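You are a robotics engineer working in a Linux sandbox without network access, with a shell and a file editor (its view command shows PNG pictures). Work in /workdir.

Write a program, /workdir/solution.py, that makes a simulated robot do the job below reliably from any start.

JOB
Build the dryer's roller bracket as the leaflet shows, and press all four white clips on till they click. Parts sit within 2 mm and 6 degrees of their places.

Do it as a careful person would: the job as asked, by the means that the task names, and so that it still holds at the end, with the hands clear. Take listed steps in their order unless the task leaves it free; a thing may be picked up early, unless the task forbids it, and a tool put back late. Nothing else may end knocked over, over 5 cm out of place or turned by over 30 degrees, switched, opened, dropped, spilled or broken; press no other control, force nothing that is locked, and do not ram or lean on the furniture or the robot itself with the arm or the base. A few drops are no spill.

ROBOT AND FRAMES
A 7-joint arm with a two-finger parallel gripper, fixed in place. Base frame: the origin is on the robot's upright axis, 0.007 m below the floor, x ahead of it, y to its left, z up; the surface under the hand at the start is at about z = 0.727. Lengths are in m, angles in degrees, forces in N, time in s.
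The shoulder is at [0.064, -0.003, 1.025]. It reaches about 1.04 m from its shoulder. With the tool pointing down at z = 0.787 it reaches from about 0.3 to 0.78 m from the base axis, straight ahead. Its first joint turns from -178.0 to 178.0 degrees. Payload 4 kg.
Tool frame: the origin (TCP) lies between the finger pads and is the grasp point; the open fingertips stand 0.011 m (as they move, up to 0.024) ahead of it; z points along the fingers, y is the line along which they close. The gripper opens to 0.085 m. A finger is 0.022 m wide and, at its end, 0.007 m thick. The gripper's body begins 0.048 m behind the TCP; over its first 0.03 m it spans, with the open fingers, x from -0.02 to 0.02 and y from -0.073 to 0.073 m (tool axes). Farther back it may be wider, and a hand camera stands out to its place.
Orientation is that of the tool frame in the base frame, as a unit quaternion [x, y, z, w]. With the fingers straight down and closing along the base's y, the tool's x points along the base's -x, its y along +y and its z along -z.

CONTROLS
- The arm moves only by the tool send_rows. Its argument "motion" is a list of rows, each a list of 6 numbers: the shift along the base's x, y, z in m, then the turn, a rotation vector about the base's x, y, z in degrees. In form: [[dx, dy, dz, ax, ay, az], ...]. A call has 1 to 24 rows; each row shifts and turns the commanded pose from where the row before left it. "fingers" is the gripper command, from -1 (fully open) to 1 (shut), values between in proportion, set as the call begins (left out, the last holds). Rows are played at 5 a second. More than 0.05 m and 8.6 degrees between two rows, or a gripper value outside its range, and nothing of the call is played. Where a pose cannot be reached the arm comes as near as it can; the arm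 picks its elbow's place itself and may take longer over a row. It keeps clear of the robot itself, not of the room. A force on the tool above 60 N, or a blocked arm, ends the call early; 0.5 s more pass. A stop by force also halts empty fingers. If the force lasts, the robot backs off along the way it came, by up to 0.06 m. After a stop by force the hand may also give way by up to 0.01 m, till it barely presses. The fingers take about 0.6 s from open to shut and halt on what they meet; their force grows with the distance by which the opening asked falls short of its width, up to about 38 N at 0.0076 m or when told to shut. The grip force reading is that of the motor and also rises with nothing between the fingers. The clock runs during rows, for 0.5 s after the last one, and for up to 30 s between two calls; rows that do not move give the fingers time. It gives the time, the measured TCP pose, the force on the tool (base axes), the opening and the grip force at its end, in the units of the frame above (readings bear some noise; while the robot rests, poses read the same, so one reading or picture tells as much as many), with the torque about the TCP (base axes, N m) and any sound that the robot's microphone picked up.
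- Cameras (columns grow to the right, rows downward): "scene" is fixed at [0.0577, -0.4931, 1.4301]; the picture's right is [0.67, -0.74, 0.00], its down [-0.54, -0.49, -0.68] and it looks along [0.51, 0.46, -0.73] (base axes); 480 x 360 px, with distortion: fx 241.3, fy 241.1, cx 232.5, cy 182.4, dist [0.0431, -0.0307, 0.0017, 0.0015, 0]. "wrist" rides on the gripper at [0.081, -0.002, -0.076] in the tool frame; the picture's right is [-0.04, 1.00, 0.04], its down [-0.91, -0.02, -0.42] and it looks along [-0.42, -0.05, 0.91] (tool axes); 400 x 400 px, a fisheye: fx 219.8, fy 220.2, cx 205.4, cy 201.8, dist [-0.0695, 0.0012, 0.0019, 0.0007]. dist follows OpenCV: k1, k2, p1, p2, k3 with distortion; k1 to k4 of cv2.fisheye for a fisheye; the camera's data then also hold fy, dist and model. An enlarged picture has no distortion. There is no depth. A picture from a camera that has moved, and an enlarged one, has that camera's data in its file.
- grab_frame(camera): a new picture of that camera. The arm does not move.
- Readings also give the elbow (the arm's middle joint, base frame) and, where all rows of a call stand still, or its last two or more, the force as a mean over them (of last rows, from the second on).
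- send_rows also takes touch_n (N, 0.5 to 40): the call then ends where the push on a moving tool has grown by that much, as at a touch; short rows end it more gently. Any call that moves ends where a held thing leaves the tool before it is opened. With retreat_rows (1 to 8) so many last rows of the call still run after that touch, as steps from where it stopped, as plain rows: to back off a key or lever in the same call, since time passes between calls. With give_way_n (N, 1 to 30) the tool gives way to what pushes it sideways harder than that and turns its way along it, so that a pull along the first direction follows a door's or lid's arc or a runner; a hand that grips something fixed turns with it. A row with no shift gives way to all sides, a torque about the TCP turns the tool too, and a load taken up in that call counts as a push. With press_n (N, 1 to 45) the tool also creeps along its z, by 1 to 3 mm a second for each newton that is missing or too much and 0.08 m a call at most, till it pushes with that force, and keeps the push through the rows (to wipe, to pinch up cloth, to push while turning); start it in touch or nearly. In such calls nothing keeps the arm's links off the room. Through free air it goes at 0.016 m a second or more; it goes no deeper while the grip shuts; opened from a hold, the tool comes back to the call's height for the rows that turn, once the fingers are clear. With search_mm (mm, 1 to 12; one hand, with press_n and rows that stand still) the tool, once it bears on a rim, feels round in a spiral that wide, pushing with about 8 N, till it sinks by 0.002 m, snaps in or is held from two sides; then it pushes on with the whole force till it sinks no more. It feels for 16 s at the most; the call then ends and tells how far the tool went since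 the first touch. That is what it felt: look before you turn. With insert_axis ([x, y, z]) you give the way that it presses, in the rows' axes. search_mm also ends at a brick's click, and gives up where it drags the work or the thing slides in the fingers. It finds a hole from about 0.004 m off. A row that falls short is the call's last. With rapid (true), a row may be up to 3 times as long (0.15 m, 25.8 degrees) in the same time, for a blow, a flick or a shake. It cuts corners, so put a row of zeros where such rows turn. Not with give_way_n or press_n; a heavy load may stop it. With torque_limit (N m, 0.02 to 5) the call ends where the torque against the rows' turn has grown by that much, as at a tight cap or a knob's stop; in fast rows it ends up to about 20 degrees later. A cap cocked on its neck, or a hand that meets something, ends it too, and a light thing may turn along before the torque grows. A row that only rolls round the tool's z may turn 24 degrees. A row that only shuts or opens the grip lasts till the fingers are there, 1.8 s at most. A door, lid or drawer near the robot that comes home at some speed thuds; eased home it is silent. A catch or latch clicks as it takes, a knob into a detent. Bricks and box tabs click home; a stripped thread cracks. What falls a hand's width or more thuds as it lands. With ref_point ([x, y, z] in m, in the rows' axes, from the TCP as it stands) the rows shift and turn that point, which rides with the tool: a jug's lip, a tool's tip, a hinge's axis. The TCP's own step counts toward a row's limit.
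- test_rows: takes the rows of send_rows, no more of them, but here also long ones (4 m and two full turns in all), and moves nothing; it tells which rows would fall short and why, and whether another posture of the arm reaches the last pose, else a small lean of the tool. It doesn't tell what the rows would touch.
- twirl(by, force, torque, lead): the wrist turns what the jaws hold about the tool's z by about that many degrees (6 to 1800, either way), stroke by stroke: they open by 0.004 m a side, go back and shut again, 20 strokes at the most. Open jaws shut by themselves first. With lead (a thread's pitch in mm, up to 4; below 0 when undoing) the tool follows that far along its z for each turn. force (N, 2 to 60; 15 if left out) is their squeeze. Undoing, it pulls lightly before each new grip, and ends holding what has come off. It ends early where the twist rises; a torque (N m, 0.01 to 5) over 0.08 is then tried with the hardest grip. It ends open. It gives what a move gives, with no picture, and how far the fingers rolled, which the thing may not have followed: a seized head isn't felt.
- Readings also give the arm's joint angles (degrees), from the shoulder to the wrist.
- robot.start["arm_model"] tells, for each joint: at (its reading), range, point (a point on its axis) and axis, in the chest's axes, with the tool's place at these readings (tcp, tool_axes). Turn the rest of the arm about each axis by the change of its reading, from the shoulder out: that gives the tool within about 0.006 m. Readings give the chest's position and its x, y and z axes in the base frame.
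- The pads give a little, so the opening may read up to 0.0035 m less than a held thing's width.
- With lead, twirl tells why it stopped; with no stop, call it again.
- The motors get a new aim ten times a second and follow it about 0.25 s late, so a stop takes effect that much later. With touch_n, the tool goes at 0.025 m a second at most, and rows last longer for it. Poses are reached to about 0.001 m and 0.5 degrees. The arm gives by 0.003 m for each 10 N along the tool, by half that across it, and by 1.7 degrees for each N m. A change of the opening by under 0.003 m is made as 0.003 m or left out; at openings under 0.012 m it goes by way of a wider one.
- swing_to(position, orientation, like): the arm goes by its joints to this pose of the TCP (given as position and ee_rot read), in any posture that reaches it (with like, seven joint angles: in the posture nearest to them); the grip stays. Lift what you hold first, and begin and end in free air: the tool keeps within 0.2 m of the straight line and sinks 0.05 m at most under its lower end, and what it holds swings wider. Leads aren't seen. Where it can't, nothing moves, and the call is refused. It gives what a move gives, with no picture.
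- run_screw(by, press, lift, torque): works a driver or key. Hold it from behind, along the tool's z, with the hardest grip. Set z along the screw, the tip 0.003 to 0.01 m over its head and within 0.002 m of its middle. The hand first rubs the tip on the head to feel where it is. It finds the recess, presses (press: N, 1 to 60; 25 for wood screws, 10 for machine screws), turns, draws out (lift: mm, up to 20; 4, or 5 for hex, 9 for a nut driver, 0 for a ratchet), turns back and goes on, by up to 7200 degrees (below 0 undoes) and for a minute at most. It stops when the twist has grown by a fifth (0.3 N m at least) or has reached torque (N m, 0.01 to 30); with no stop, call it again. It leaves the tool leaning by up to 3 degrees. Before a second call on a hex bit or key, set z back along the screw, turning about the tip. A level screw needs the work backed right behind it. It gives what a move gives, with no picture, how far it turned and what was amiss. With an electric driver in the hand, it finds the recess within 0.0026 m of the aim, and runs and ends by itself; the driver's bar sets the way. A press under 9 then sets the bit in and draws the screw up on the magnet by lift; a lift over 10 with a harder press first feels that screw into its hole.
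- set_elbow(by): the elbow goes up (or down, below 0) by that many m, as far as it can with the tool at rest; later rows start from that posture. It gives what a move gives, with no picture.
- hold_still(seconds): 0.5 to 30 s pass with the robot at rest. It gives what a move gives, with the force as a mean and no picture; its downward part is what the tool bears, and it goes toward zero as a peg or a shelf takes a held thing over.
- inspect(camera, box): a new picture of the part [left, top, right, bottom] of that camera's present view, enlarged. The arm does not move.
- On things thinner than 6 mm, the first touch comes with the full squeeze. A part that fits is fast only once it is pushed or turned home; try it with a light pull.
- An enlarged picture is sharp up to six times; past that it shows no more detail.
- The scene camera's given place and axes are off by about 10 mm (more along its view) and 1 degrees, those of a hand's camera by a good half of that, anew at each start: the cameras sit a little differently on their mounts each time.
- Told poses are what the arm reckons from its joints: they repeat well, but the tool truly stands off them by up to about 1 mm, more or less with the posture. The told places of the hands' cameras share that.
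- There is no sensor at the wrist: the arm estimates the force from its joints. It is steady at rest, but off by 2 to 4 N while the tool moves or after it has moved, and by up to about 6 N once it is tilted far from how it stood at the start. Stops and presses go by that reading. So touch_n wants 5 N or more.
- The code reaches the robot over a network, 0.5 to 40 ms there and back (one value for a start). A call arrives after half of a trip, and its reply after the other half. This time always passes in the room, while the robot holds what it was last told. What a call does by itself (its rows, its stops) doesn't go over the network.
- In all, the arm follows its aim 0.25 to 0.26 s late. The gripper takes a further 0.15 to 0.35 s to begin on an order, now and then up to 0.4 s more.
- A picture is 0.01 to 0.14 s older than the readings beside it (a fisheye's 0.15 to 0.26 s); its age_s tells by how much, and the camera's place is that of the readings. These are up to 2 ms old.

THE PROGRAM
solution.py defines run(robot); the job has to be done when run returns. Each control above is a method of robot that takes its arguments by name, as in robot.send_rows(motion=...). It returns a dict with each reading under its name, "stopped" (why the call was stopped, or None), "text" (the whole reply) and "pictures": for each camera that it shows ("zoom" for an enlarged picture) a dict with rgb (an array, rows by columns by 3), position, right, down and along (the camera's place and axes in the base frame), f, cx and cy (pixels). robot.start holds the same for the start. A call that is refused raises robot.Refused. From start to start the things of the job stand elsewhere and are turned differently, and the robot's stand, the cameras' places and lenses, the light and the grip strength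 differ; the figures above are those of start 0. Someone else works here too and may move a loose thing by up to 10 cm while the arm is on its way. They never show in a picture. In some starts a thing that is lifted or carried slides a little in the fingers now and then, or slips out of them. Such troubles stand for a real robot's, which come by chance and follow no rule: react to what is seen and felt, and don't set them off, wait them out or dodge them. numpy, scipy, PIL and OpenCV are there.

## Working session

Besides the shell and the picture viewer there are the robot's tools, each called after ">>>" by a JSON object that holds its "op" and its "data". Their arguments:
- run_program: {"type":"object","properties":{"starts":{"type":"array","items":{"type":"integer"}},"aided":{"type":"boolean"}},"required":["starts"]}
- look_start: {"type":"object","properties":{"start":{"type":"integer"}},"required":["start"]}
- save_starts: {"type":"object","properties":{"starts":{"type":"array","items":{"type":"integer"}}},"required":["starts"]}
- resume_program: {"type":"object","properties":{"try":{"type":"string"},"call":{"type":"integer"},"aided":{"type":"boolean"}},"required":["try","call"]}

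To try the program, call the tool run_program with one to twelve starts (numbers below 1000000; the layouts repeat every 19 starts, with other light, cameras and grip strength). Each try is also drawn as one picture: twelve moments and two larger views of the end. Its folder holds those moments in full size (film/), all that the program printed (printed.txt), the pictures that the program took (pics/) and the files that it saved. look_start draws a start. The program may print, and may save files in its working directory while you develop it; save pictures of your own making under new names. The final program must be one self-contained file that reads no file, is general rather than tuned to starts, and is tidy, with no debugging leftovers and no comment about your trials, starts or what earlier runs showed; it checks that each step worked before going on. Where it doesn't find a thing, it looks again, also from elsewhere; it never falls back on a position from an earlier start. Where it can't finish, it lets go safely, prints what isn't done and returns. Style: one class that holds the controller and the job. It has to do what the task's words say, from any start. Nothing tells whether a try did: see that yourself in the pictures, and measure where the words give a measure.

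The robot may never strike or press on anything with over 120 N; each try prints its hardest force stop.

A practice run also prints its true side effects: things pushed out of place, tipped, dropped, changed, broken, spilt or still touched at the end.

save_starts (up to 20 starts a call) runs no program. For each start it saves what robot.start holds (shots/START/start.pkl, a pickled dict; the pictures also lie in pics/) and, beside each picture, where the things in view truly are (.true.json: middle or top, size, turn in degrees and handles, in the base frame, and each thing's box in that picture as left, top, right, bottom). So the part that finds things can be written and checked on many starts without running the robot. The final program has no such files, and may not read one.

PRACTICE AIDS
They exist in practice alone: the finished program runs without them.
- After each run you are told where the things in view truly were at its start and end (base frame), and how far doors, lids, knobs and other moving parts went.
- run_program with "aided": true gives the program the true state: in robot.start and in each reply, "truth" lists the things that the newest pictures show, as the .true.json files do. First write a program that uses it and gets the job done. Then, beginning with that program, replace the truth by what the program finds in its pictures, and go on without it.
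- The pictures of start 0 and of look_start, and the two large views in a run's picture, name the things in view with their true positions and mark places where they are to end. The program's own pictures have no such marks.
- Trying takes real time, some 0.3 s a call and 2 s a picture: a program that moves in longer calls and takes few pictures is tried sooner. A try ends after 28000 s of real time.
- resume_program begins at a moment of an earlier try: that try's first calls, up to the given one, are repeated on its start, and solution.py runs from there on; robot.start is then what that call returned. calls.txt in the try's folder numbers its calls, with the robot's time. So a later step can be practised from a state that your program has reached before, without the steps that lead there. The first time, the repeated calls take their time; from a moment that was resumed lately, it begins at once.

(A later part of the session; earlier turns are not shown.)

>>> {"op": "run_program", "data": {"starts": [256,216,23,243,5000,208,258,225]}}

```text
start 256: the program ran to its end; ended at 1287 s after 742 calls; force stops 0; side effects: none; picture: runs/042_start256/film.png
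truly, at the start (base frame, m): dryer roller bracket middle [0.472, -0.516, 0.764], turned -123.0 degrees; bronze bushing middle [0.519, -0.152, 0.726], turned -141.0 degrees; red fiber washer middle [0.528, -0.275, 0.742], turned 32.0 degrees; black drum roller middle [0.582, -0.086, 0.731], turned 151.0 degrees; red fiber washer middle [0.572, -0.234, 0.742], turned -115.0 degrees; bronze bushing middle [0.248, -0.362, 0.726], turned 131.0 degrees; red fiber washer middle [0.244, -0.545, 0.742], turned -168.0 degrees; black drum roller middle [0.185, -0.668, 0.742], turned -69.0 degrees; red fiber washer middle [0.199, -0.586, 0.742], turned -133.0 degrees; bronze bushing middle [0.699, -0.136, 0.726], turned 29.0 degrees; idler arm middle [0.403, -0.425, 0.756], turned -137.0 degrees; red fiber washer middle [0.481, -0.32, 0.742], turned 62.0 degrees; yellow idler pulley middle [0.3, -0.478, 0.741], turned -169.0 degrees; white retaining clip middle [0.613, -0.282, 0.742], turned -144.0 degrees; white retaining clip middle [0.247, -0.628, 0.742], turned -118.0 degrees; white retaining clip middle [0.615, -0.188, 0.742], turned -128.0 degrees
truly, at the end (base frame, m): dryer roller bracket middle [0.473, -0.518, 0.764], turned -123.0 degrees; black drum roller middle [0.535, -0.423, 0.775], turned 117.0 degrees; red fiber washer middle [0.535, -0.423, 0.786], turned -142.0 degrees; black drum roller middle [0.411, -0.613, 0.775], turned -46.0 degrees; red fiber washer middle [0.411, -0.613, 0.786], turned -121.0 degrees; idler arm middle [0.462, -0.514, 0.779], turned -123.0 degrees; yellow idler pulley middle [0.453, -0.528, 0.778], turned -125.0 degrees; white retaining clip middle [0.414, -0.615, 0.791], turned -123.0 degrees; white retaining clip middle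 [0.538, -0.425, 0.791], turned -123.0 degrees; white retaining clip middle [0.456, -0.529, 0.791], turned -123.0 degrees; white retaining clip middle [0.491, -0.468, 0.77], turned -3.0 degrees; dryer parts board middle [0.46, -0.488, 0.734], turned -137.0 degrees
built 1285

start 216: the program ran to its end; ended at 851 s after 534 calls; force stops 0; side effects: none; picture: runs/042_start216/film.png
truly, at the start (base frame, m): dryer roller bracket middle [0.756, 0.134, 0.771], turned -74.0 degrees; bronze bushing middle [0.503, 0.36, 0.732], turned 156.0 degrees; red fiber washer middle [0.607, 0.326, 0.749], turned 77.0 degrees; black drum roller middle [0.686, 0.447, 0.748], turned 174.0 degrees; red fiber washer middle [0.605, 0.389, 0.749], turned 107.0 degrees; bronze bushing middle [0.694, -0.035, 0.744], turned -160.0 degrees; red fiber washer middle [0.624, -0.072, 0.749], turned -85.0 degrees; black drum roller middle [0.708, -0.245, 0.748], turned -93.0 degrees; red fiber washer middle [0.625, -0.133, 0.749], turned -86.0 degrees; bronze bushing middle [0.655, 0.545, 0.732], turned 96.0 degrees; idler arm middle [0.626, 0.128, 0.763], turned 110.0 degrees; red fiber washer middle [0.61, 0.259, 0.749], turned 75.0 degrees; yellow idler pulley middle [0.751, -0.123, 0.747], turned -159.0 degrees; white retaining clip middle [0.67, 0.387, 0.748], turned -88.0 degrees; white retaining clip middle [0.692, -0.128, 0.748], turned -86.0 degrees; white retaining clip middle [0.598, 0.451, 0.748], turned -73.0 degrees
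truly, at the end (base frame, m): dryer roller bracket middle [0.757, 0.134, 0.771], turned -74.0 degrees; red fiber washer middle [0.789, 0.023, 0.794], turned 47.0 degrees; black drum roller middle [0.724, 0.245, 0.782], turned 160.0 degrees; red fiber washer middle [0.724, 0.245, 0.794], turned -55.0 degrees; black drum roller middle [0.789, 0.023, 0.782], turned -2.0 degrees; idler arm middle [0.746, 0.128, 0.786], turned -74.0 degrees; yellow idler pulley middle [0.751, 0.113, 0.785], turned -127.0 degrees; white retaining clip middle [0.735, 0.179, 0.776], turned -74.0 degrees; white retaining clip middle [0.728, 0.246, 0.798], turned -73.0 degrees; white retaining clip middle [0.754, 0.114, 0.798], turned -74.0 degrees; white retaining clip middle [0.792, 0.024, 0.798], turned -73.0 degrees; dryer parts board middle [0.725, 0.131, 0.74], turned -88.0 degrees
built 849

start 23: the program ran to its end; ended at 881 s after 545 calls; force stops 0; side effects: none; picture: runs/042_start23/film.png
truly, at the start (base frame, m): dryer roller bracket middle [0.69, 0.02, 0.76], turned -106.0 degrees; bronze bushing middle [0.37, 0.253, 0.72], turned 36.0 degrees; red fiber washer middle [0.555, 0.245, 0.737], turned 104.0 degrees; black drum roller middle [0.484, 0.181, 0.725], turned 41.0 degrees; red fiber washer middle [0.557, 0.308, 0.737], turned -104.0 degrees; bronze bushing middle [0.484, 0.032, 0.72], turned 13.0 degrees; red fiber washer middle [0.541, -0.166, 0.737], turned -62.0 degrees; black drum roller middle [0.593, -0.293, 0.737], turned -129.0 degrees; red fiber washer middle [0.539, -0.231, 0.737], turned 85.0 degrees; bronze bushing middle [0.433, 0.364, 0.72], turned 23.0 degrees; idler arm middle [0.561, 0.051, 0.752], turned -90.0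 degrees; red fiber washer middle [0.553, 0.176, 0.737], turned -94.0 degrees; yellow idler pulley middle [0.462, -0.159, 0.724], turned 79.0 degrees; white retaining clip middle [0.623, 0.304, 0.737], turned -74.0 degrees; white retaining clip middle [0.607, -0.23, 0.737], turned -105.0 degrees; white retaining clip middle [0.555, 0.374, 0.737], turned -104.0 degrees
truly, at the end (base frame, m): dryer roller bracket middle [0.691, 0.02, 0.76], turned -106.0 degrees; red fiber washer middle [0.658, -0.094, 0.783], turned 59.0 degrees; black drum roller middle [0.658, -0.095, 0.771], turned 11.0 degrees; red fiber washer middle [0.723, 0.135, 0.783], turned -120.0 degrees; black drum roller middle [0.723, 0.135, 0.771], turned -87.0 degrees; idler arm middle [0.679, 0.02, 0.776], turned -106.0 degrees; yellow idler pulley middle [0.674, 0.004, 0.774], turned 33.0 degrees; white retaining clip middle [0.677, 0.004, 0.788], turned -106.0 degrees; white retaining clip middle [0.727, 0.134, 0.789], turned -105.0 degrees; white retaining clip middle [0.662, -0.096, 0.789], turned -106.0 degrees; white retaining clip middle [0.697, 0.071, 0.766], turned -106.0 degrees; dryer parts board middle [0.661, 0.035, 0.728], turned -92.0 degrees
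built 878

start 243: the program ran to its end; ended at 908 s after 561 calls; force stops 0; side effects: none; picture: runs/042_start243/film.png
truly, at the start (base frame, m): dryer roller bracket middle [0.66, 0.017, 0.769], turned -78.0 degrees; bronze bushing middle [0.465, 0.323, 0.728], turned 128.0 degrees; red fiber washer middle [0.532, 0.245, 0.745], turned 85.0 degrees; black drum roller middle [0.62, 0.358, 0.745], turned -97.0 degrees; red fiber washer middle [0.537, 0.309, 0.745], turned -76.0 degrees; bronze bushing middle [0.547, -0.092, 0.74], turned -71.0 degrees; red fiber washer middle [0.504, -0.166, 0.745], turned 57.0 degrees; black drum roller middle [0.559, -0.295, 0.745], turned -30.0 degrees; red fiber washer middle [0.501, -0.228, 0.745], turned -83.0 degrees; bronze bushing middle [0.504, 0.452, 0.728], turned -50.0 degrees; idler arm middle [0.537, 0.022, 0.76], turned 95.0 degrees; red fiber washer middle [0.528, 0.177, 0.745], turned 100.0 degrees; yellow idler pulley middle [0.44, -0.082, 0.732], turned -132.0 degrees; white retaining clip middle [0.604, 0.302, 0.745], turned -98.0 degrees; white retaining clip middle [0.568, -0.232, 0.745], turned -94.0 degrees; white retaining clip middle [0.538, 0.375, 0.745], turned -95.0 degrees
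truly, at the end (base frame, m): dryer roller bracket middle [0.661, 0.017, 0.769], turned -78.0 degrees; red fiber washer middle [0.637, 0.134, 0.792], turned 66.0 degrees; black drum roller middle [0.637, 0.134, 0.78], turned -112.0 degrees; red fiber washer middle [0.685, -0.101, 0.792], turned -109.0 degrees; black drum roller middle [0.685, -0.1, 0.78], turned -4.0 degrees; idler arm middle [0.65, 0.011, 0.785], turned -79.0 degrees; yellow idler pulley middle [0.653, -0.005, 0.783], turned -75.0 degrees; white retaining clip middle [0.688, -0.1, 0.797], turned -78.0 degrees; white retaining clip middle [0.64, 0.135, 0.797], turned -79.0 degrees; white retaining clip middle [0.657, -0.004, 0.797], turned -79.0 degrees; white retaining clip middle [0.643, 0.065, 0.774], turned -80.0 degrees; dryer parts board middle [0.632, 0.032, 0.736], turned -94.0 degrees
built 905

start 5000: the program ran to its end; ended at 902 s after 558 calls; force stops 0; side effects: none; picture: runs/042_start5000/film.png
truly, at the start (base frame, m): dryer roller bracket middle [0.676, 0.222, 0.765], turned -96.0 degrees; bronze bushing middle [0.386, 0.39, 0.724], turned -74.0 degrees; red fiber washer middle [0.478, 0.432, 0.741], turned -99.0 degrees; black drum roller middle [0.384, 0.565, 0.729], turned 4.0 degrees; red fiber washer middle [0.473, 0.497, 0.741], turned -76.0 degrees; bronze bushing middle [0.479, -0.006, 0.73], turned -75.0 degrees; red fiber washer middle [0.521, 0.013, 0.741], turned 71.0 degrees; black drum roller middle [0.617, -0.109, 0.741], turned -36.0 degrees; red fiber washer middle [0.527, -0.05, 0.741], turned 66.0 degrees; bronze bushing middle [0.516, 0.646, 0.724], turned 46.0 degrees; idler arm middle [0.525, 0.228, 0.756], turned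 -84.0 degrees; red fiber washer middle [0.486, 0.361, 0.741], turned -61.0 degrees; yellow idler pulley middle [0.437, 0.254, 0.728], turned 16.0 degrees; white retaining clip middle [0.542, 0.5, 0.741], turned -95.0 degrees; white retaining clip middle [0.597, -0.04, 0.741], turned -77.0 degrees; white retaining clip middle [0.463, 0.562, 0.741], turned -80.0 degrees
truly, at the end (base frame, m): dryer roller bracket middle [0.677, 0.222, 0.765], turned -96.0 degrees; black drum roller middle [0.69, 0.344, 0.777], turned -17.0 degrees; red fiber washer middle [0.663, 0.101, 0.789], turned -112.0 degrees; red fiber washer middle [0.69, 0.344, 0.789], turned 144.0 degrees; black drum roller middle [0.664, 0.101, 0.777], turned -12.0 degrees; idler arm middle [0.664, 0.221, 0.781], turned -96.0 degrees; yellow idler pulley middle [0.663, 0.204, 0.78], turned 33.0 degrees; white retaining clip middle [0.666, 0.204, 0.794], turned -97.0 degrees; white retaining clip middle [0.694, 0.343, 0.794], turned -97.0 degrees; white retaining clip middle [0.667, 0.1, 0.794], turned -96.0 degrees; white retaining clip middle [0.674, 0.275, 0.771], turned -96.0 degrees; dryer parts board middle [0.615, 0.235, 0.732], turned -84.0 degrees
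built 900

start 208: the program ran to its end; ended at 900 s after 557 calls; force stops 0; side effects: none; picture: runs/042_start208/film.png
truly, at the start (base frame, m): dryer roller bracket middle [0.71, 0.033, 0.764], turned -93.0 degrees; bronze bushing middle [0.515, 0.222, 0.736], turned 36.0 degrees; red fiber washer middle [0.545, 0.262, 0.741], turned 61.0 degrees; black drum roller middle [0.573, 0.479, 0.729], turned 114.0 degrees; red fiber washer middle [0.544, 0.323, 0.741], turned 90.0 degrees; bronze bushing middle [0.452, 0.09, 0.724], turned 153.0 degrees; red fiber washer middle [0.54, -0.144, 0.741], turned 103.0 degrees; black drum roller middle [0.466, -0.214, 0.729], turned 33.0 degrees; red fiber washer middle [0.541, -0.205, 0.741], turned -87.0 degrees; bronze bushing middle [0.421, 0.197, 0.724], turned -76.0 degrees; idler arm middle [0.563, 0.073, 0.755], turned 86.0 degrees; red fiber washer middle [0.544, 0.194, 0.741], turned -73.0 degrees; yellow idler pulley middle [0.536, -0.067, 0.74], turned 153.0 degrees; white retaining clip middle [0.61, 0.323, 0.74], turned -68.0 degrees; white retaining clip middle [0.606, -0.204, 0.74], turned -93.0 degrees; white retaining clip middle [0.542, 0.389, 0.74], turned -108.0 degrees
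truly, at the end (base frame, m): dryer roller bracket middle [0.711, 0.034, 0.764], turned -93.0 degrees; red fiber washer middle [0.704, -0.084, 0.787], turned 28.0 degrees; black drum roller middle [0.717, 0.151, 0.775], turned 51.0 degrees; red fiber washer middle [0.716, 0.151, 0.787], turned 131.0 degrees; black drum roller middle [0.705, -0.084, 0.775], turned 56.0 degrees; idler arm middle [0.699, 0.032, 0.779], turned -93.0 degrees; yellow idler pulley middle [0.698, 0.016, 0.778], turned 150.0 degrees; white retaining clip middle [0.708, -0.084, 0.792], turned -93.0 degrees; white retaining clip middle [0.72, 0.151, 0.792], turned -93.0 degrees; white retaining clip middle [0.702, 0.015, 0.791], turned -92.0 degrees; white retaining clip middle [0.705, 0.084, 0.769], turned -93.0 degrees; dryer parts board middle [0.653, 0.058, 0.732], turned -90.0 degrees; leaflet middle [0.907, -0.254, 0.851], turned -92.0 degrees; white guest towel middle [1.079, 0.124, 0.84], its own corners [[1.059, 0.172, 0.716], [1.074, -0.014, 0.814], [1.094, 0.031, 0.729], [1.086, 0.25, 0.737]], 17% lying open
built 897

start 258: the program ran to its end; ended at 876 s after 536 calls; force stops 0; side effects: none; picture: runs/042_start258/film.png
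truly, at the start (base frame, m): dryer roller bracket middle [0.699, 0.091, 0.769], turned 111.0 degrees; bronze bushing middle [0.601, 0.324, 0.74], turned -5.0 degrees; red fiber washer middle [0.513, 0.326, 0.745], turned 98.0 degrees; black drum roller middle [0.519, 0.531, 0.741], turned 65.0 degrees; red fiber washer middle [0.506, 0.391, 0.745], turned 110.0 degrees; bronze bushing middle [0.441, 0.186, 0.728], turned -22.0 degrees; red fiber washer middle [0.561, -0.093, 0.745], turned 94.0 degrees; black drum roller middle [0.506, -0.199, 0.733], turned -113.0 degrees; red fiber washer middle [0.567, -0.157, 0.745], turned 95.0 degrees; bronze bushing middle [0.555, 0.282, 0.74], turned -122.0 degrees; idler arm middle [0.542, 0.117, 0.76], turned 94.0 degrees; red fiber washer middle [0.521, 0.255, 0.745], turned -74.0 degrees; yellow idler pulley middle [0.469, 0.041, 0.732], turned 88.0 degrees; white retaining clip middle [0.575, 0.393, 0.745], turned -92.0 degrees; white retaining clip middle [0.635, -0.147, 0.745], turned -83.0 degrees; white retaining clip middle [0.496, 0.456, 0.745], turned -74.0 degrees
truly, at the end (base frame, m): dryer roller bracket middle [0.7, 0.091, 0.769], turned 111.0 degrees; black drum roller middle [0.744, -0.022, 0.78], turned -32.0 degrees; red fiber washer middle [0.744, -0.022, 0.793], turned 98.0 degrees; black drum roller middle [0.655, 0.205, 0.78], turned -91.0 degrees; red fiber washer middle [0.655, 0.204, 0.793], turned 130.0 degrees; idler arm middle [0.71, 0.099, 0.785], turned 111.0 degrees; yellow idler pulley middle [0.704, 0.115, 0.783], turned 95.0 degrees; white retaining clip middle [0.707, 0.112, 0.797], turned -129.0 degrees; white retaining clip middle [0.747, -0.025, 0.798], turned -128.0 degrees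; white retaining clip middle [0.733, 0.045, 0.774], turned -128.0 degrees; white retaining clip middle [0.656, 0.208, 0.798], turned -9.0 degrees; dryer parts board middle [0.651, 0.129, 0.736], turned -84.0 degrees; leaflet middle [0.931, -0.162, 0.854], turned -84.0 degrees
built 874

start 225: the program ran to its end; ended at 892 s after 542 calls; force stops 0; side effects: none; picture: runs/042_start225/film.png
truly, at the start (base frame, m): dryer roller bracket middle [0.728, 0.058, 0.765], turned -108.0 degrees; bronze bushing middle [0.442, 0.307, 0.727], turned 18.0 degrees; red fiber washer middle [0.611, 0.266, 0.743], turned -83.0 degrees; black drum roller middle [0.651, 0.483, 0.731], turned -123.0 degrees; red fiber washer middle [0.617, 0.328, 0.743], turned -98.0 degrees; bronze bushing middle [0.434, -0.078, 0.727], turned -111.0 degrees; red fiber washer middle [0.569, -0.121, 0.743], turned -77.0 degrees; black drum roller middle [0.622, -0.277, 0.743], turned -40.0 degrees; red fiber washer middle [0.563, -0.182, 0.743], turned 92.0 degrees; bronze bushing middle [0.647, 0.218, 0.738], turned 6.0 degrees; idler arm middle [0.602, 0.057, 0.757], turned 82.0 degrees; red fiber washer middle [0.604, 0.201, 0.743], turned -74.0 degrees; yellow idler pulley middle [0.562, -0.069, 0.742], turned -74.0 degrees; white retaining clip middle [0.679, 0.317, 0.743], turned -99.0 degrees; white retaining clip middle [0.627, -0.186, 0.743], turned -106.0 degrees; white retaining clip middle [0.62, 0.388, 0.743], turned -104.0 degrees
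truly, at the end (base frame, m): dryer roller bracket middle [0.729, 0.058, 0.765], turned -108.0 degrees; red fiber washer middle [0.765, 0.166, 0.787], turned 165.0 degrees; black drum roller middle [0.765, 0.166, 0.776], turned 119.0 degrees; red fiber washer middle [0.693, -0.05, 0.787], turned -132.0 degrees; black drum roller middle [0.693, -0.049, 0.776], turned 32.0 degrees; idler arm middle [0.717, 0.059, 0.78], turned -109.0 degrees; yellow idler pulley middle [0.712, 0.044, 0.778], turned -78.0 degrees; white retaining clip middle [0.715, 0.043, 0.791], turned -108.0 degrees; white retaining clip middle [0.768, 0.165, 0.792], turned -108.0 degrees; white retaining clip middle [0.737, 0.107, 0.77], turned -108.0 degrees; white retaining clip middle [0.696, -0.05, 0.792], turned -107.0 degrees; dryer parts board middle [0.696, 0.062, 0.734], turned -96.0 degrees
built 890
```

```bash
cd /workdir && python3 st.py '042_*' && grep -h felt runs/042_*/log.txt | cut -c1-120 | awk '{$1="";$2="";$3="";print}' | sort | uniq -c | sort -rn | head -20
```

```text
## 042_start208 16 steps; bus@71:C|E|c
## 042_start216 16 steps;
## 042_start225 16 steps; arm@122:cZ
## 042_start23 16 steps; bus@46:c|c
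## 042_start243 16 steps; pul@288:c|c cli@388:H|c
## 042_start256 16 steps; bus@73:C|E|c cli@467:cZ(48)U|(49)cS|c|c|cS|cS|c cli@696:H|c
## 042_start258 16 steps; rol@233:(16)c
## 042_start5000 16 steps; bus@98:(42)c was@316:C|c
      3    felt True 2.39
      3    felt True 1.7
      3    felt True 0.97
      3    felt True 0.94
      2    felt True 3.55
      2    felt True 3.27
      2    felt True 3.2
      2    felt True 2.78
      2    felt True 2.55
      2    felt True 2.5
      2    felt True 2.48
      2    felt True 0.91
      2    felt True 0.75
      2    felt True 0.47
      2    felt True 0.4
      2    felt True 0.29
      1    felt True 4.48
      1    felt True 4.35
      1    felt True 4.34
      1    felt True 4.24
```

```bash
cd /workdir && cat src/a_head.py src/b_const.py src/f_ctrl.py
```

```text
"""Builds the dryer's roller bracket as its leaflet shows.

The wrist camera is first calibrated against a washer. The parts are then found in
plan views of the table, measured from close by fitting their edges, measured once
more in the hand, lowered onto their posts and checked there.

Lengths are in mm and angles in degrees. Poses are 4 x 4 matrices.
"""
from collections import namedtuple
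from functools import cache
from itertools import product
from types import SimpleNamespace

import cv2
import numpy as np
from scipy import ndimage
from scipy.optimize import least_squares
from scipy.spatial.transform import Rotation

UP = np.array([0.0, 0.0, 1.0])
STILL = [0.0] * 6
EDGE_STEP = 1.2  # the change of contrast per pixel that counts as half an edge
GLARE = 566.5  # the brightness, in the measure of contrast, from which on a picture is burnt out
FAINT, FOUND, CLEAR, SURE = 0.35, 0.45, 0.53, 0.7  # shares of a model's outline that a picture has to show

MAT_HEIGHT_GUESS = 735.0
TRAVEL_HEIGHT = 88.0  # of the fingertips above the mat
SWING_HEIGHT = 220.0  # of the tool above the mat
FULL_OPENING = 85.0
FINGER_HALF_WIDTH = 11.0
CAMERA_BOX = ((30, -32, -150), (104, 32, -62))
MOST_LEAN = 36.0  # of the fingers against a part that is to be mounted
MOST_ELBOW_DRIFT = 35.0  # of the third joint, before the arm is straightened up
SLACK_RANGE = (28.0, 455.0)  # of the arm's reach; beyond it the elbow is nearly straight or nearly at its stop
LEAN_RANGE = (-49, 67)  # of fingers that touch the ground; beyond it the camera or the body would
CLIP_FORCE = 42.0  # N; pressing ends once the push has passed this
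NIP_LEAN = 30.0  # of the fingers against a washer that lies flat; upright ones ride up on it
MOST_LOAD = 7.0  # N; what pulls harder when lifted is no loose part
MOST_ATTEMPTS = 30  # at one part
REGRIP_COST = 40.0
FINGERTIPS = ((0, 13, 26, 43, 58, 72, 85), (24.0, 24.1, 23.7, 21.9, 19.2, 15.5, 10.8))  # opening: reach

# The kit's measures, to be multiplied by the scale that calibration finds.
MAT_THICKNESS = 12.0
MAT_LENGTH = 791.3
MAT_RIM = 4.0
PLATE_HEIGHT = 20.6
BRACKET_HALF = np.array([165.0, 55.0])
TIP_LENGTH = 9.2
KNOB_SPAN = 30.0

# For each part: how high it is laid out on its peg, a radius at which its colour shows,
# its width in the grip, how far above its foot the fingertips then are, and the turn
# after which it looks the same again (0 if it is round).
PARTS = dict(
    arm=SimpleNamespace(radius=88.0, height=36.0, peg=8.0, face=11.0, width=12.0, bite=5.5, period=360),
    roller=SimpleNamespace(radius=29.0, height=22.0, peg=0.0, face=25.0, width=58.0, bite=5.0, period=0),
    pulley=SimpleNamespace(radius=24.5, height=20.0, peg=0.0, face=22.5, width=49.0, bite=3.0, period=0),
    washer=SimpleNamespace(radius=13.5, height=2.4, peg=10.0, face=10.5, width=27.0, bite=-3.0, period=0),
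    clip=SimpleNamespace(radius=17.0, height=6.0, peg=8.0, face=6.8, width=26.2, bite=-1.5, period=120),
    bushing=SimpleNamespace(radius=10.5, height=12.0, peg=0.0, face=8.8, width=21.0, bite=2.0, period=0))

# Places on the bracket, whose y points to its flange, and heights of foot and shoulder.
POSTS = {
    "first shaft": SimpleNamespace(x=-122, y=0, foot=20.6, shoulder=60.6, radius=5.95, tip=4.15),
    "second shaft": SimpleNamespace(x=122, y=0, foot=20.6, shoulder=60.6, radius=5.95, tip=4.15),
    "pivot": SimpleNamespace(x=-52, y=-12, foot=20.6, shoulder=36.8, radius=5.95, tip=4.15),
    "stop pin": SimpleNamespace(x=62, y=-12, foot=20.6, shoulder=32.9, radius=7.95, tip=2.95),
    "stud": SimpleNamespace(x=20, y=-12, foot=36.2, shoulder=59.5, radius=5.95, tip=4.15)}

# The leaflet's steps: the part, where it goes, and the height of its foot there.
Step = namedtuple("Step", "kind post height")
STEPS = [Step(*step) for step in (
    ("bushing", "first shaft", 20.6), ("bushing", "second shaft", 20.6), ("bushing", "pivot", 20.6),
    ("arm", "stud", 32.7),
    ("washer", "first shaft", 32.6), ("washer", "second shaft", 32.6), ("washer", "stud", 36.2),
    ("roller", "first shaft", 35.0), ("roller", "second shaft", 35.0),
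    ("pulley", "stud", 38.6),
    ("washer", "first shaft", 57.0), ("washer", "second shaft", 57.0),
    ("clip", "first shaft", 60.7), ("clip", "second shaft", 60.7),
    ("clip", "pivot", 36.9), ("clip", "stud", 59.6))]

# Roll and lean of the hand, and where the washer then lies in the tool's frame.
CALIBRATION_VIEWS = (
    (0, 0, (50, 0, 150)), (0, 0, (0, 0, 80)), (-100, 0, (0, 0, 80)), (100, 0, (0, 0, 80)),
    (1, 0, (80, 0, 80)), (0, 0, (30, 60, 80)), (0, 0, (30, -60, 80)), (0, 28, (0, 0, 90)),
    (0, -18, (0, 0, 85)))

# Places to look down on, in the mat's frame, whose y points away from the robot.
NEAR_SURVEY = [(x, -170) for x in (-400, -200, 0, 200, 380)] + [(x, 30) for x in (340, 160, -20, -200, -390)]
FAR_SURVEY = [(-100, 210), (-350, 210), (-580, 30), (-580, -170)] + [(x, -350) for x in (-400, -180, 40, 260, 480)]

# ---------------------------------------------------------------- the job

class BracketBuilder:
    """Drives the arm and builds the bracket."""

    def __init__(self, robot):
        self.robot = robot
        self.reading = self.hand = None
        self.clicks = 0  # how often a clip was heard to snap
        self.note(robot.start)
        self.aim = self.hand  # the commanded pose
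        self.mount = np.eye(4)
        self.lens = make_view(robot.start["pictures"]["wrist"], self.mount)
        self.camera = np.linalg.inv(self.hand) @ self.lens.told
        model = robot.start["arm_model"]
        joints = np.array(model["point"]) * 1000
        self.shoulder = np.array(robot.start["chest position"]) * 1000 + (*joints[0, :2], joints[1, 2])
        self.upper_arm, self.forearm = norm(joints[3] - joints[1]), norm(joints[5] - joints[3])
        self.hand_length = norm(np.array(model["tcp"]) * 1000 - joints[5])
        self.scale = 1.0
        self.kit = make_kit(self.scale)
        self.mat = SimpleNamespace(pose=pose_at(MAT_HEIGHT_GUESS * UP), length=0.0, width=0.0)
        self.bracket = None
        self.fixtures = np.zeros((0, 3))  # points on the pegs and rails
        self.loose = []  # the parts that lie about
        self.misses = []  # the parts that could not be taken in this step, once for each attempt
        self.unseen = []  # those of them that did not show from close
        self.held = None  # the part in the hand: its kind, the grip, its width and where it was last felt
        self.done = []  # the steps whose parts were seen seated

    # ------------------------------------------------------------ moving

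    def note(self, reply):
        self.reading = reply
        self.clicks += any(word in str(reply.get("heard")) for word in ("snap", "click"))
        self.hand = pose_at(np.array(reply["position"]) * 1000)
        self.hand[:3, :3] = Rotation.from_quat(reply["ee_rot"]).as_matrix()
        return reply

    @property
    def opening(self):
        return self.reading["opening"] * 1000

    @property
    def level(self):
        return self.mat.pose[2, 3]

    def holding(self):
        """Whether the fingers still bear on the part that they took."""
        return self.held is not None and -4.5 < self.opening - self.held.width < 3

    def bearing(self, point):
        return heading(point - self.shoulder)

    def slack(self, hand):
        """How much farther the arm could stretch at this pose."""
        return self.upper_arm + self.forearm - norm(carry(hand, -self.hand_length * UP) - self.shoulder)

    def wrist_angles(self, hand):
        """The twist, bend and roll of the wrist at a pose, with the elbow up."""
        chord = carry(hand, -self.hand_length * UP) - self.shoulder
        cosine = (self.forearm ** 2 + chord @ chord - self.upper_arm ** 2) / (2 * self.forearm * norm(chord))
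        slope = np.degrees(np.arccos(unit(chord)[2]) + np.arccos(np.clip(cosine, -1, 1)))
        turn = (pose_at(yaw=heading(chord)) @ pose_at(turn=(0, slope, 0))).T @ hand
        return heading(turn[:3, 2]), tilt_of(turn), heading(turn[2, :3])

    def within_reach(self, hand):
        """The pose, drawn toward the robot if the arm would have to stretch for it."""
        return shifted(hand, min(self.slack(hand) - 20, 0) * direction(self.bearing(hand[:3, 3])))

    def send(self, rows, opening=None, **options):
        """Plays rows of shifts and turns; tells whether they ran to their end."""
        if opening is not None:
            options["fingers"] = float(np.clip(1 - 2 * opening / FULL_OPENING, -1, 1))
        rows = np.array(rows, float)
        for row in rows:
            self.aim = pose_at(self.aim[:3, 3] + row[:3], turn=row[3:]) @ shifted(self.aim, -self.aim[:3, 3])
        for first in range(0, len(rows), 24):
            motion = rows[first:first + 24] / (1000, 1000, 1000, 1, 1, 1)
            holding = self.holding()
            self.note(self.robot.send_rows(motion=motion.tolist(), **options))
            if holding:
                self.held.hand = self.hand
            if self.reading["stopped"]:
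                self.aim = self.hand
                return False
        return True

    def trim_aim(self):
        """Corrects the record of the commanded pose by a reading in free air, which scatters round it."""
        error = (self.hand - self.aim)[:3, 3]
        share = 0.3 if norm(error) < 1.5 else 1.0
        self.aim = (pose_at(self.aim[:3, 3] + share * error, turn=share * turn_between(self.aim, self.hand))
                    @ shifted(self.aim, -self.aim[:3, 3]))

    def rows_between(self, start, goal, pace):
        """Rows along a straight line that never wind the wrist through its stop."""
        ends = []
        for pose in (start, goal):
            bearing = self.bearing(pose[:3, 3])
            ends.append(bearing + wrap(heading(pose[:3, 1]) + 90 - bearing))
        roll = ends[1] - ends[0]
        lean = turn_between(start, pose_at(yaw=-roll) @ goal)
        shift = goal[:3, 3] - start[:3, 3]
        count = int(max(norm(shift) / pace, (abs(roll) + norm(lean)) / 8.4)) + 1
        turns = [pose_at(yaw=roll * share) @ pose_at(turn=lean * share) for share in np.linspace(0, 1, count + 1)]
        return [np.r_[shift / count, turn_between(a, b)] for a, b in zip(turns, turns[1:])]

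    def move(self, *goals, pace=35.0, rest=1, **options):
        rows = [row for start, goal in zip((self.aim,) + goals, goals)
                for row in self.rows_between(start, goal, pace)]
        return self.send(rows + [STILL] * rest, **options)

    def raised(self, hand):
        """The pose lifted, if need be, till the fingers pass over everything on the mat."""
        lowest = carry(hand, [(side, 0, 24) for side in (-FINGER_HALF_WIDTH, FINGER_HALF_WIDTH)])[:, 2].min()
        return shifted(hand, max(self.level + TRAVEL_HEIGHT - lowest, 0) * UP)

    def aloft(self, hand):
        """The pose lifted till the arm can swing freely."""
        return self.within_reach(shifted(hand, max(self.level + SWING_HEIGHT - hand[2, 3], 0) * UP))

    def travel(self, goal, **options):
        """Goes up, across and down to a pose, or by the joints if that way is barred, and comes to rest there."""
        short = 0.0
        for _ in range(3):
            if short > 20 or (abs(self.reading["joint angles"][2]) > MOST_ELBOW_DRIFT and not self.holding()):
                self.stand_clear()
                self.swing(self.aloft(goal))
            stops = [self.raised(pose) for pose in (self.aim, goal)
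                     if self.raised(pose)[2, 3] > pose[2, 3] + 3 and apart(self.aim, goal) > 5]
            if self.move(*stops, goal, rest=5, **options):
                self.trim_aim()
                short = norm((goal - self.hand)[:3, 3])
                if short < 2:
                    return
            elif "left the tool" not in self.reading["text"]:
                raise RuntimeError("the arm is blocked: " + self.reading["stopped"])

    def withdraw(self):
        """Rises straight up to where the hand passes over everything."""
        for _ in range(2):
            if (self.raised(self.aim) - self.aim)[2, 3] > 1:
                self.move(self.raised(self.aim), pace=20)

    def stand_clear(self):
        self.withdraw()
        self.move(self.aloft(self.aim))

    def swing(self, goal):
        """Goes to a pose in free air with the elbow up and the wrist unwound."""
        like = [self.bearing(goal[:3, 3]), 30, 0, 80, *self.wrist_angles(goal)]
        try:
            self.robot.swing_to(position=(goal[:3, 3] / 1000).tolist(), like=like,
                                orientation=Rotation.from_matrix(goal[:3, :3]).as_quat().tolist())
        except self.robot.Refused:
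            self.move(goal)
        self.send([STILL] * 3)
        self.aim = self.hand

    # ------------------------------------------------------------ looking

    def above(self, point, distance, yaw, lean):
        """The tool pose that has the camera straight above a point."""
        return hand_pose(point + distance * UP, yaw, lean, (self.camera @ self.mount)[:3, 3])

    def wide_view(self):
        return make_view(self.robot.grab_frame(camera="wrist")["pictures"]["wrist"], self.mount)

    def close_view(self, point, radius):
        """An enlarged picture of what lies within `radius` of a point."""
        self.lens.pose = self.hand @ self.camera @ self.mount
        size = np.array(self.lens.rgb.shape[1::-1])
        half = int(np.clip(self.lens.focal[0] * np.arctan2(radius, norm(point - self.lens.pose[:3, 3])), 33, 150))
        left, top = np.clip(project(self.lens, point) - half, 0, size - 2 * half).astype(int).tolist()
        reply = self.robot.inspect(camera="wrist", box=[left, top, left + 2 * half, top + 2 * half])
        view = make_view(reply["pictures"]["zoom"], self.mount)
        view.screens.append((make_shape(1, blocks=hand_boxes(self.opening, 0)[[0, 1, 5, 6]]), self.hand))
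        return view

    def overview(self, bearing):
        """A wide picture of the table from high up, and its plan."""
        spot = np.r_[self.shoulder[:2], self.level] + 560 * direction(bearing)
        self.swing(self.above(spot, 440, bearing, 18))
        view = self.wide_view()
        return view, make_plan(view, pose_at(spot), 640, 2.0)

    def find_mat(self):
        """Finds the blue mat; returns the places of the red patches on it."""
        self.move(shifted(self.hand, max(self.level + 330 - self.hand[2, 3], 0) * UP), opening=FULL_OPENING)
        bearings = [0, -55, 55, 100, 25, -25, -100]
        for _ in range(10):
            if not bearings:
                break
            bearing = bearings.pop(0)
            view, plan = self.overview(bearing)
            for mat in sorted(blobs(plan, ndimage.binary_opening(is_blue(plan.rgb), iterations=2)),
                              key=lambda blob: -blob.area)[:3]:
                washers = [red.pose[:3, 3] for red in red_patches(plan, depth_in(mat, plan.points) > 6)]
                if mat.area < 50000 or not washers:
                    continue
                if abs(self.bearing(mat.pose[:3, 3]) - bearing) < 9:
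                    self.mat = mat
                    return washers
                bearings.insert(0, self.bearing(mat.pose[:3, 3]))
                break
        raise RuntimeError("the mat with the parts was not found")

    def calibrate(self, washer):
        """Finds the camera's mount, the mat's height and the kit's scale from views of a washer."""
        bearing = self.bearing(washer)
        start = np.r_[np.zeros(6), washer + PARTS["washer"].peg * UP, 0.97]
        doubt = np.array([8, 8, 10, 0.8, 0.8, 0.8, 50, 50, 12, 0.04])
        state, sightings = start, []

        def errors(values):
            parts = [(values - start) / doubt]
            for edges in sightings:
                edges.view.pose = edges.view.told @ pose_at(values[:3], turn=values[3:6])
                parts.append(edges.weight * edge_errors(edges, pose_at(values[6:9]), values[9]) / edges.per_mm)
            return np.concatenate(parts)

        for roll, lean, offset in CALIBRATION_VIEWS:
            goal = hand_pose(state[6:9], bearing + roll, lean, offset)
            if roll:
                self.swing(goal)
            else:
                self.move(goal, rest=5)
            edges = washer_edges(self.close_view(state[6:9], 24 if len(sightings) > 3 else 42), state[6:9], state[9])
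            if edges is not None:
                sightings.append(edges)
                state = least_squares(errors, state, x_scale=doubt, loss="soft_l1", f_scale=0.3).x
                self.mount = pose_at(state[:3], turn=state[3:6])
            elif not sightings:
                return False
        self.trace("calibration", state, len(sightings), np.std(errors(state)[10:]))  # DEBUG
        if len(sightings) < len(CALIBRATION_VIEWS) - 1 or np.std(errors(state)[10:]) > 0.6:
            self.mount = np.eye(4)
            return False
        self.scale = float(state[9])
        self.kit = make_kit(self.scale)
        self.mat.pose[2, 3] = state[8] - PARTS["washer"].peg * self.scale
        return True
```

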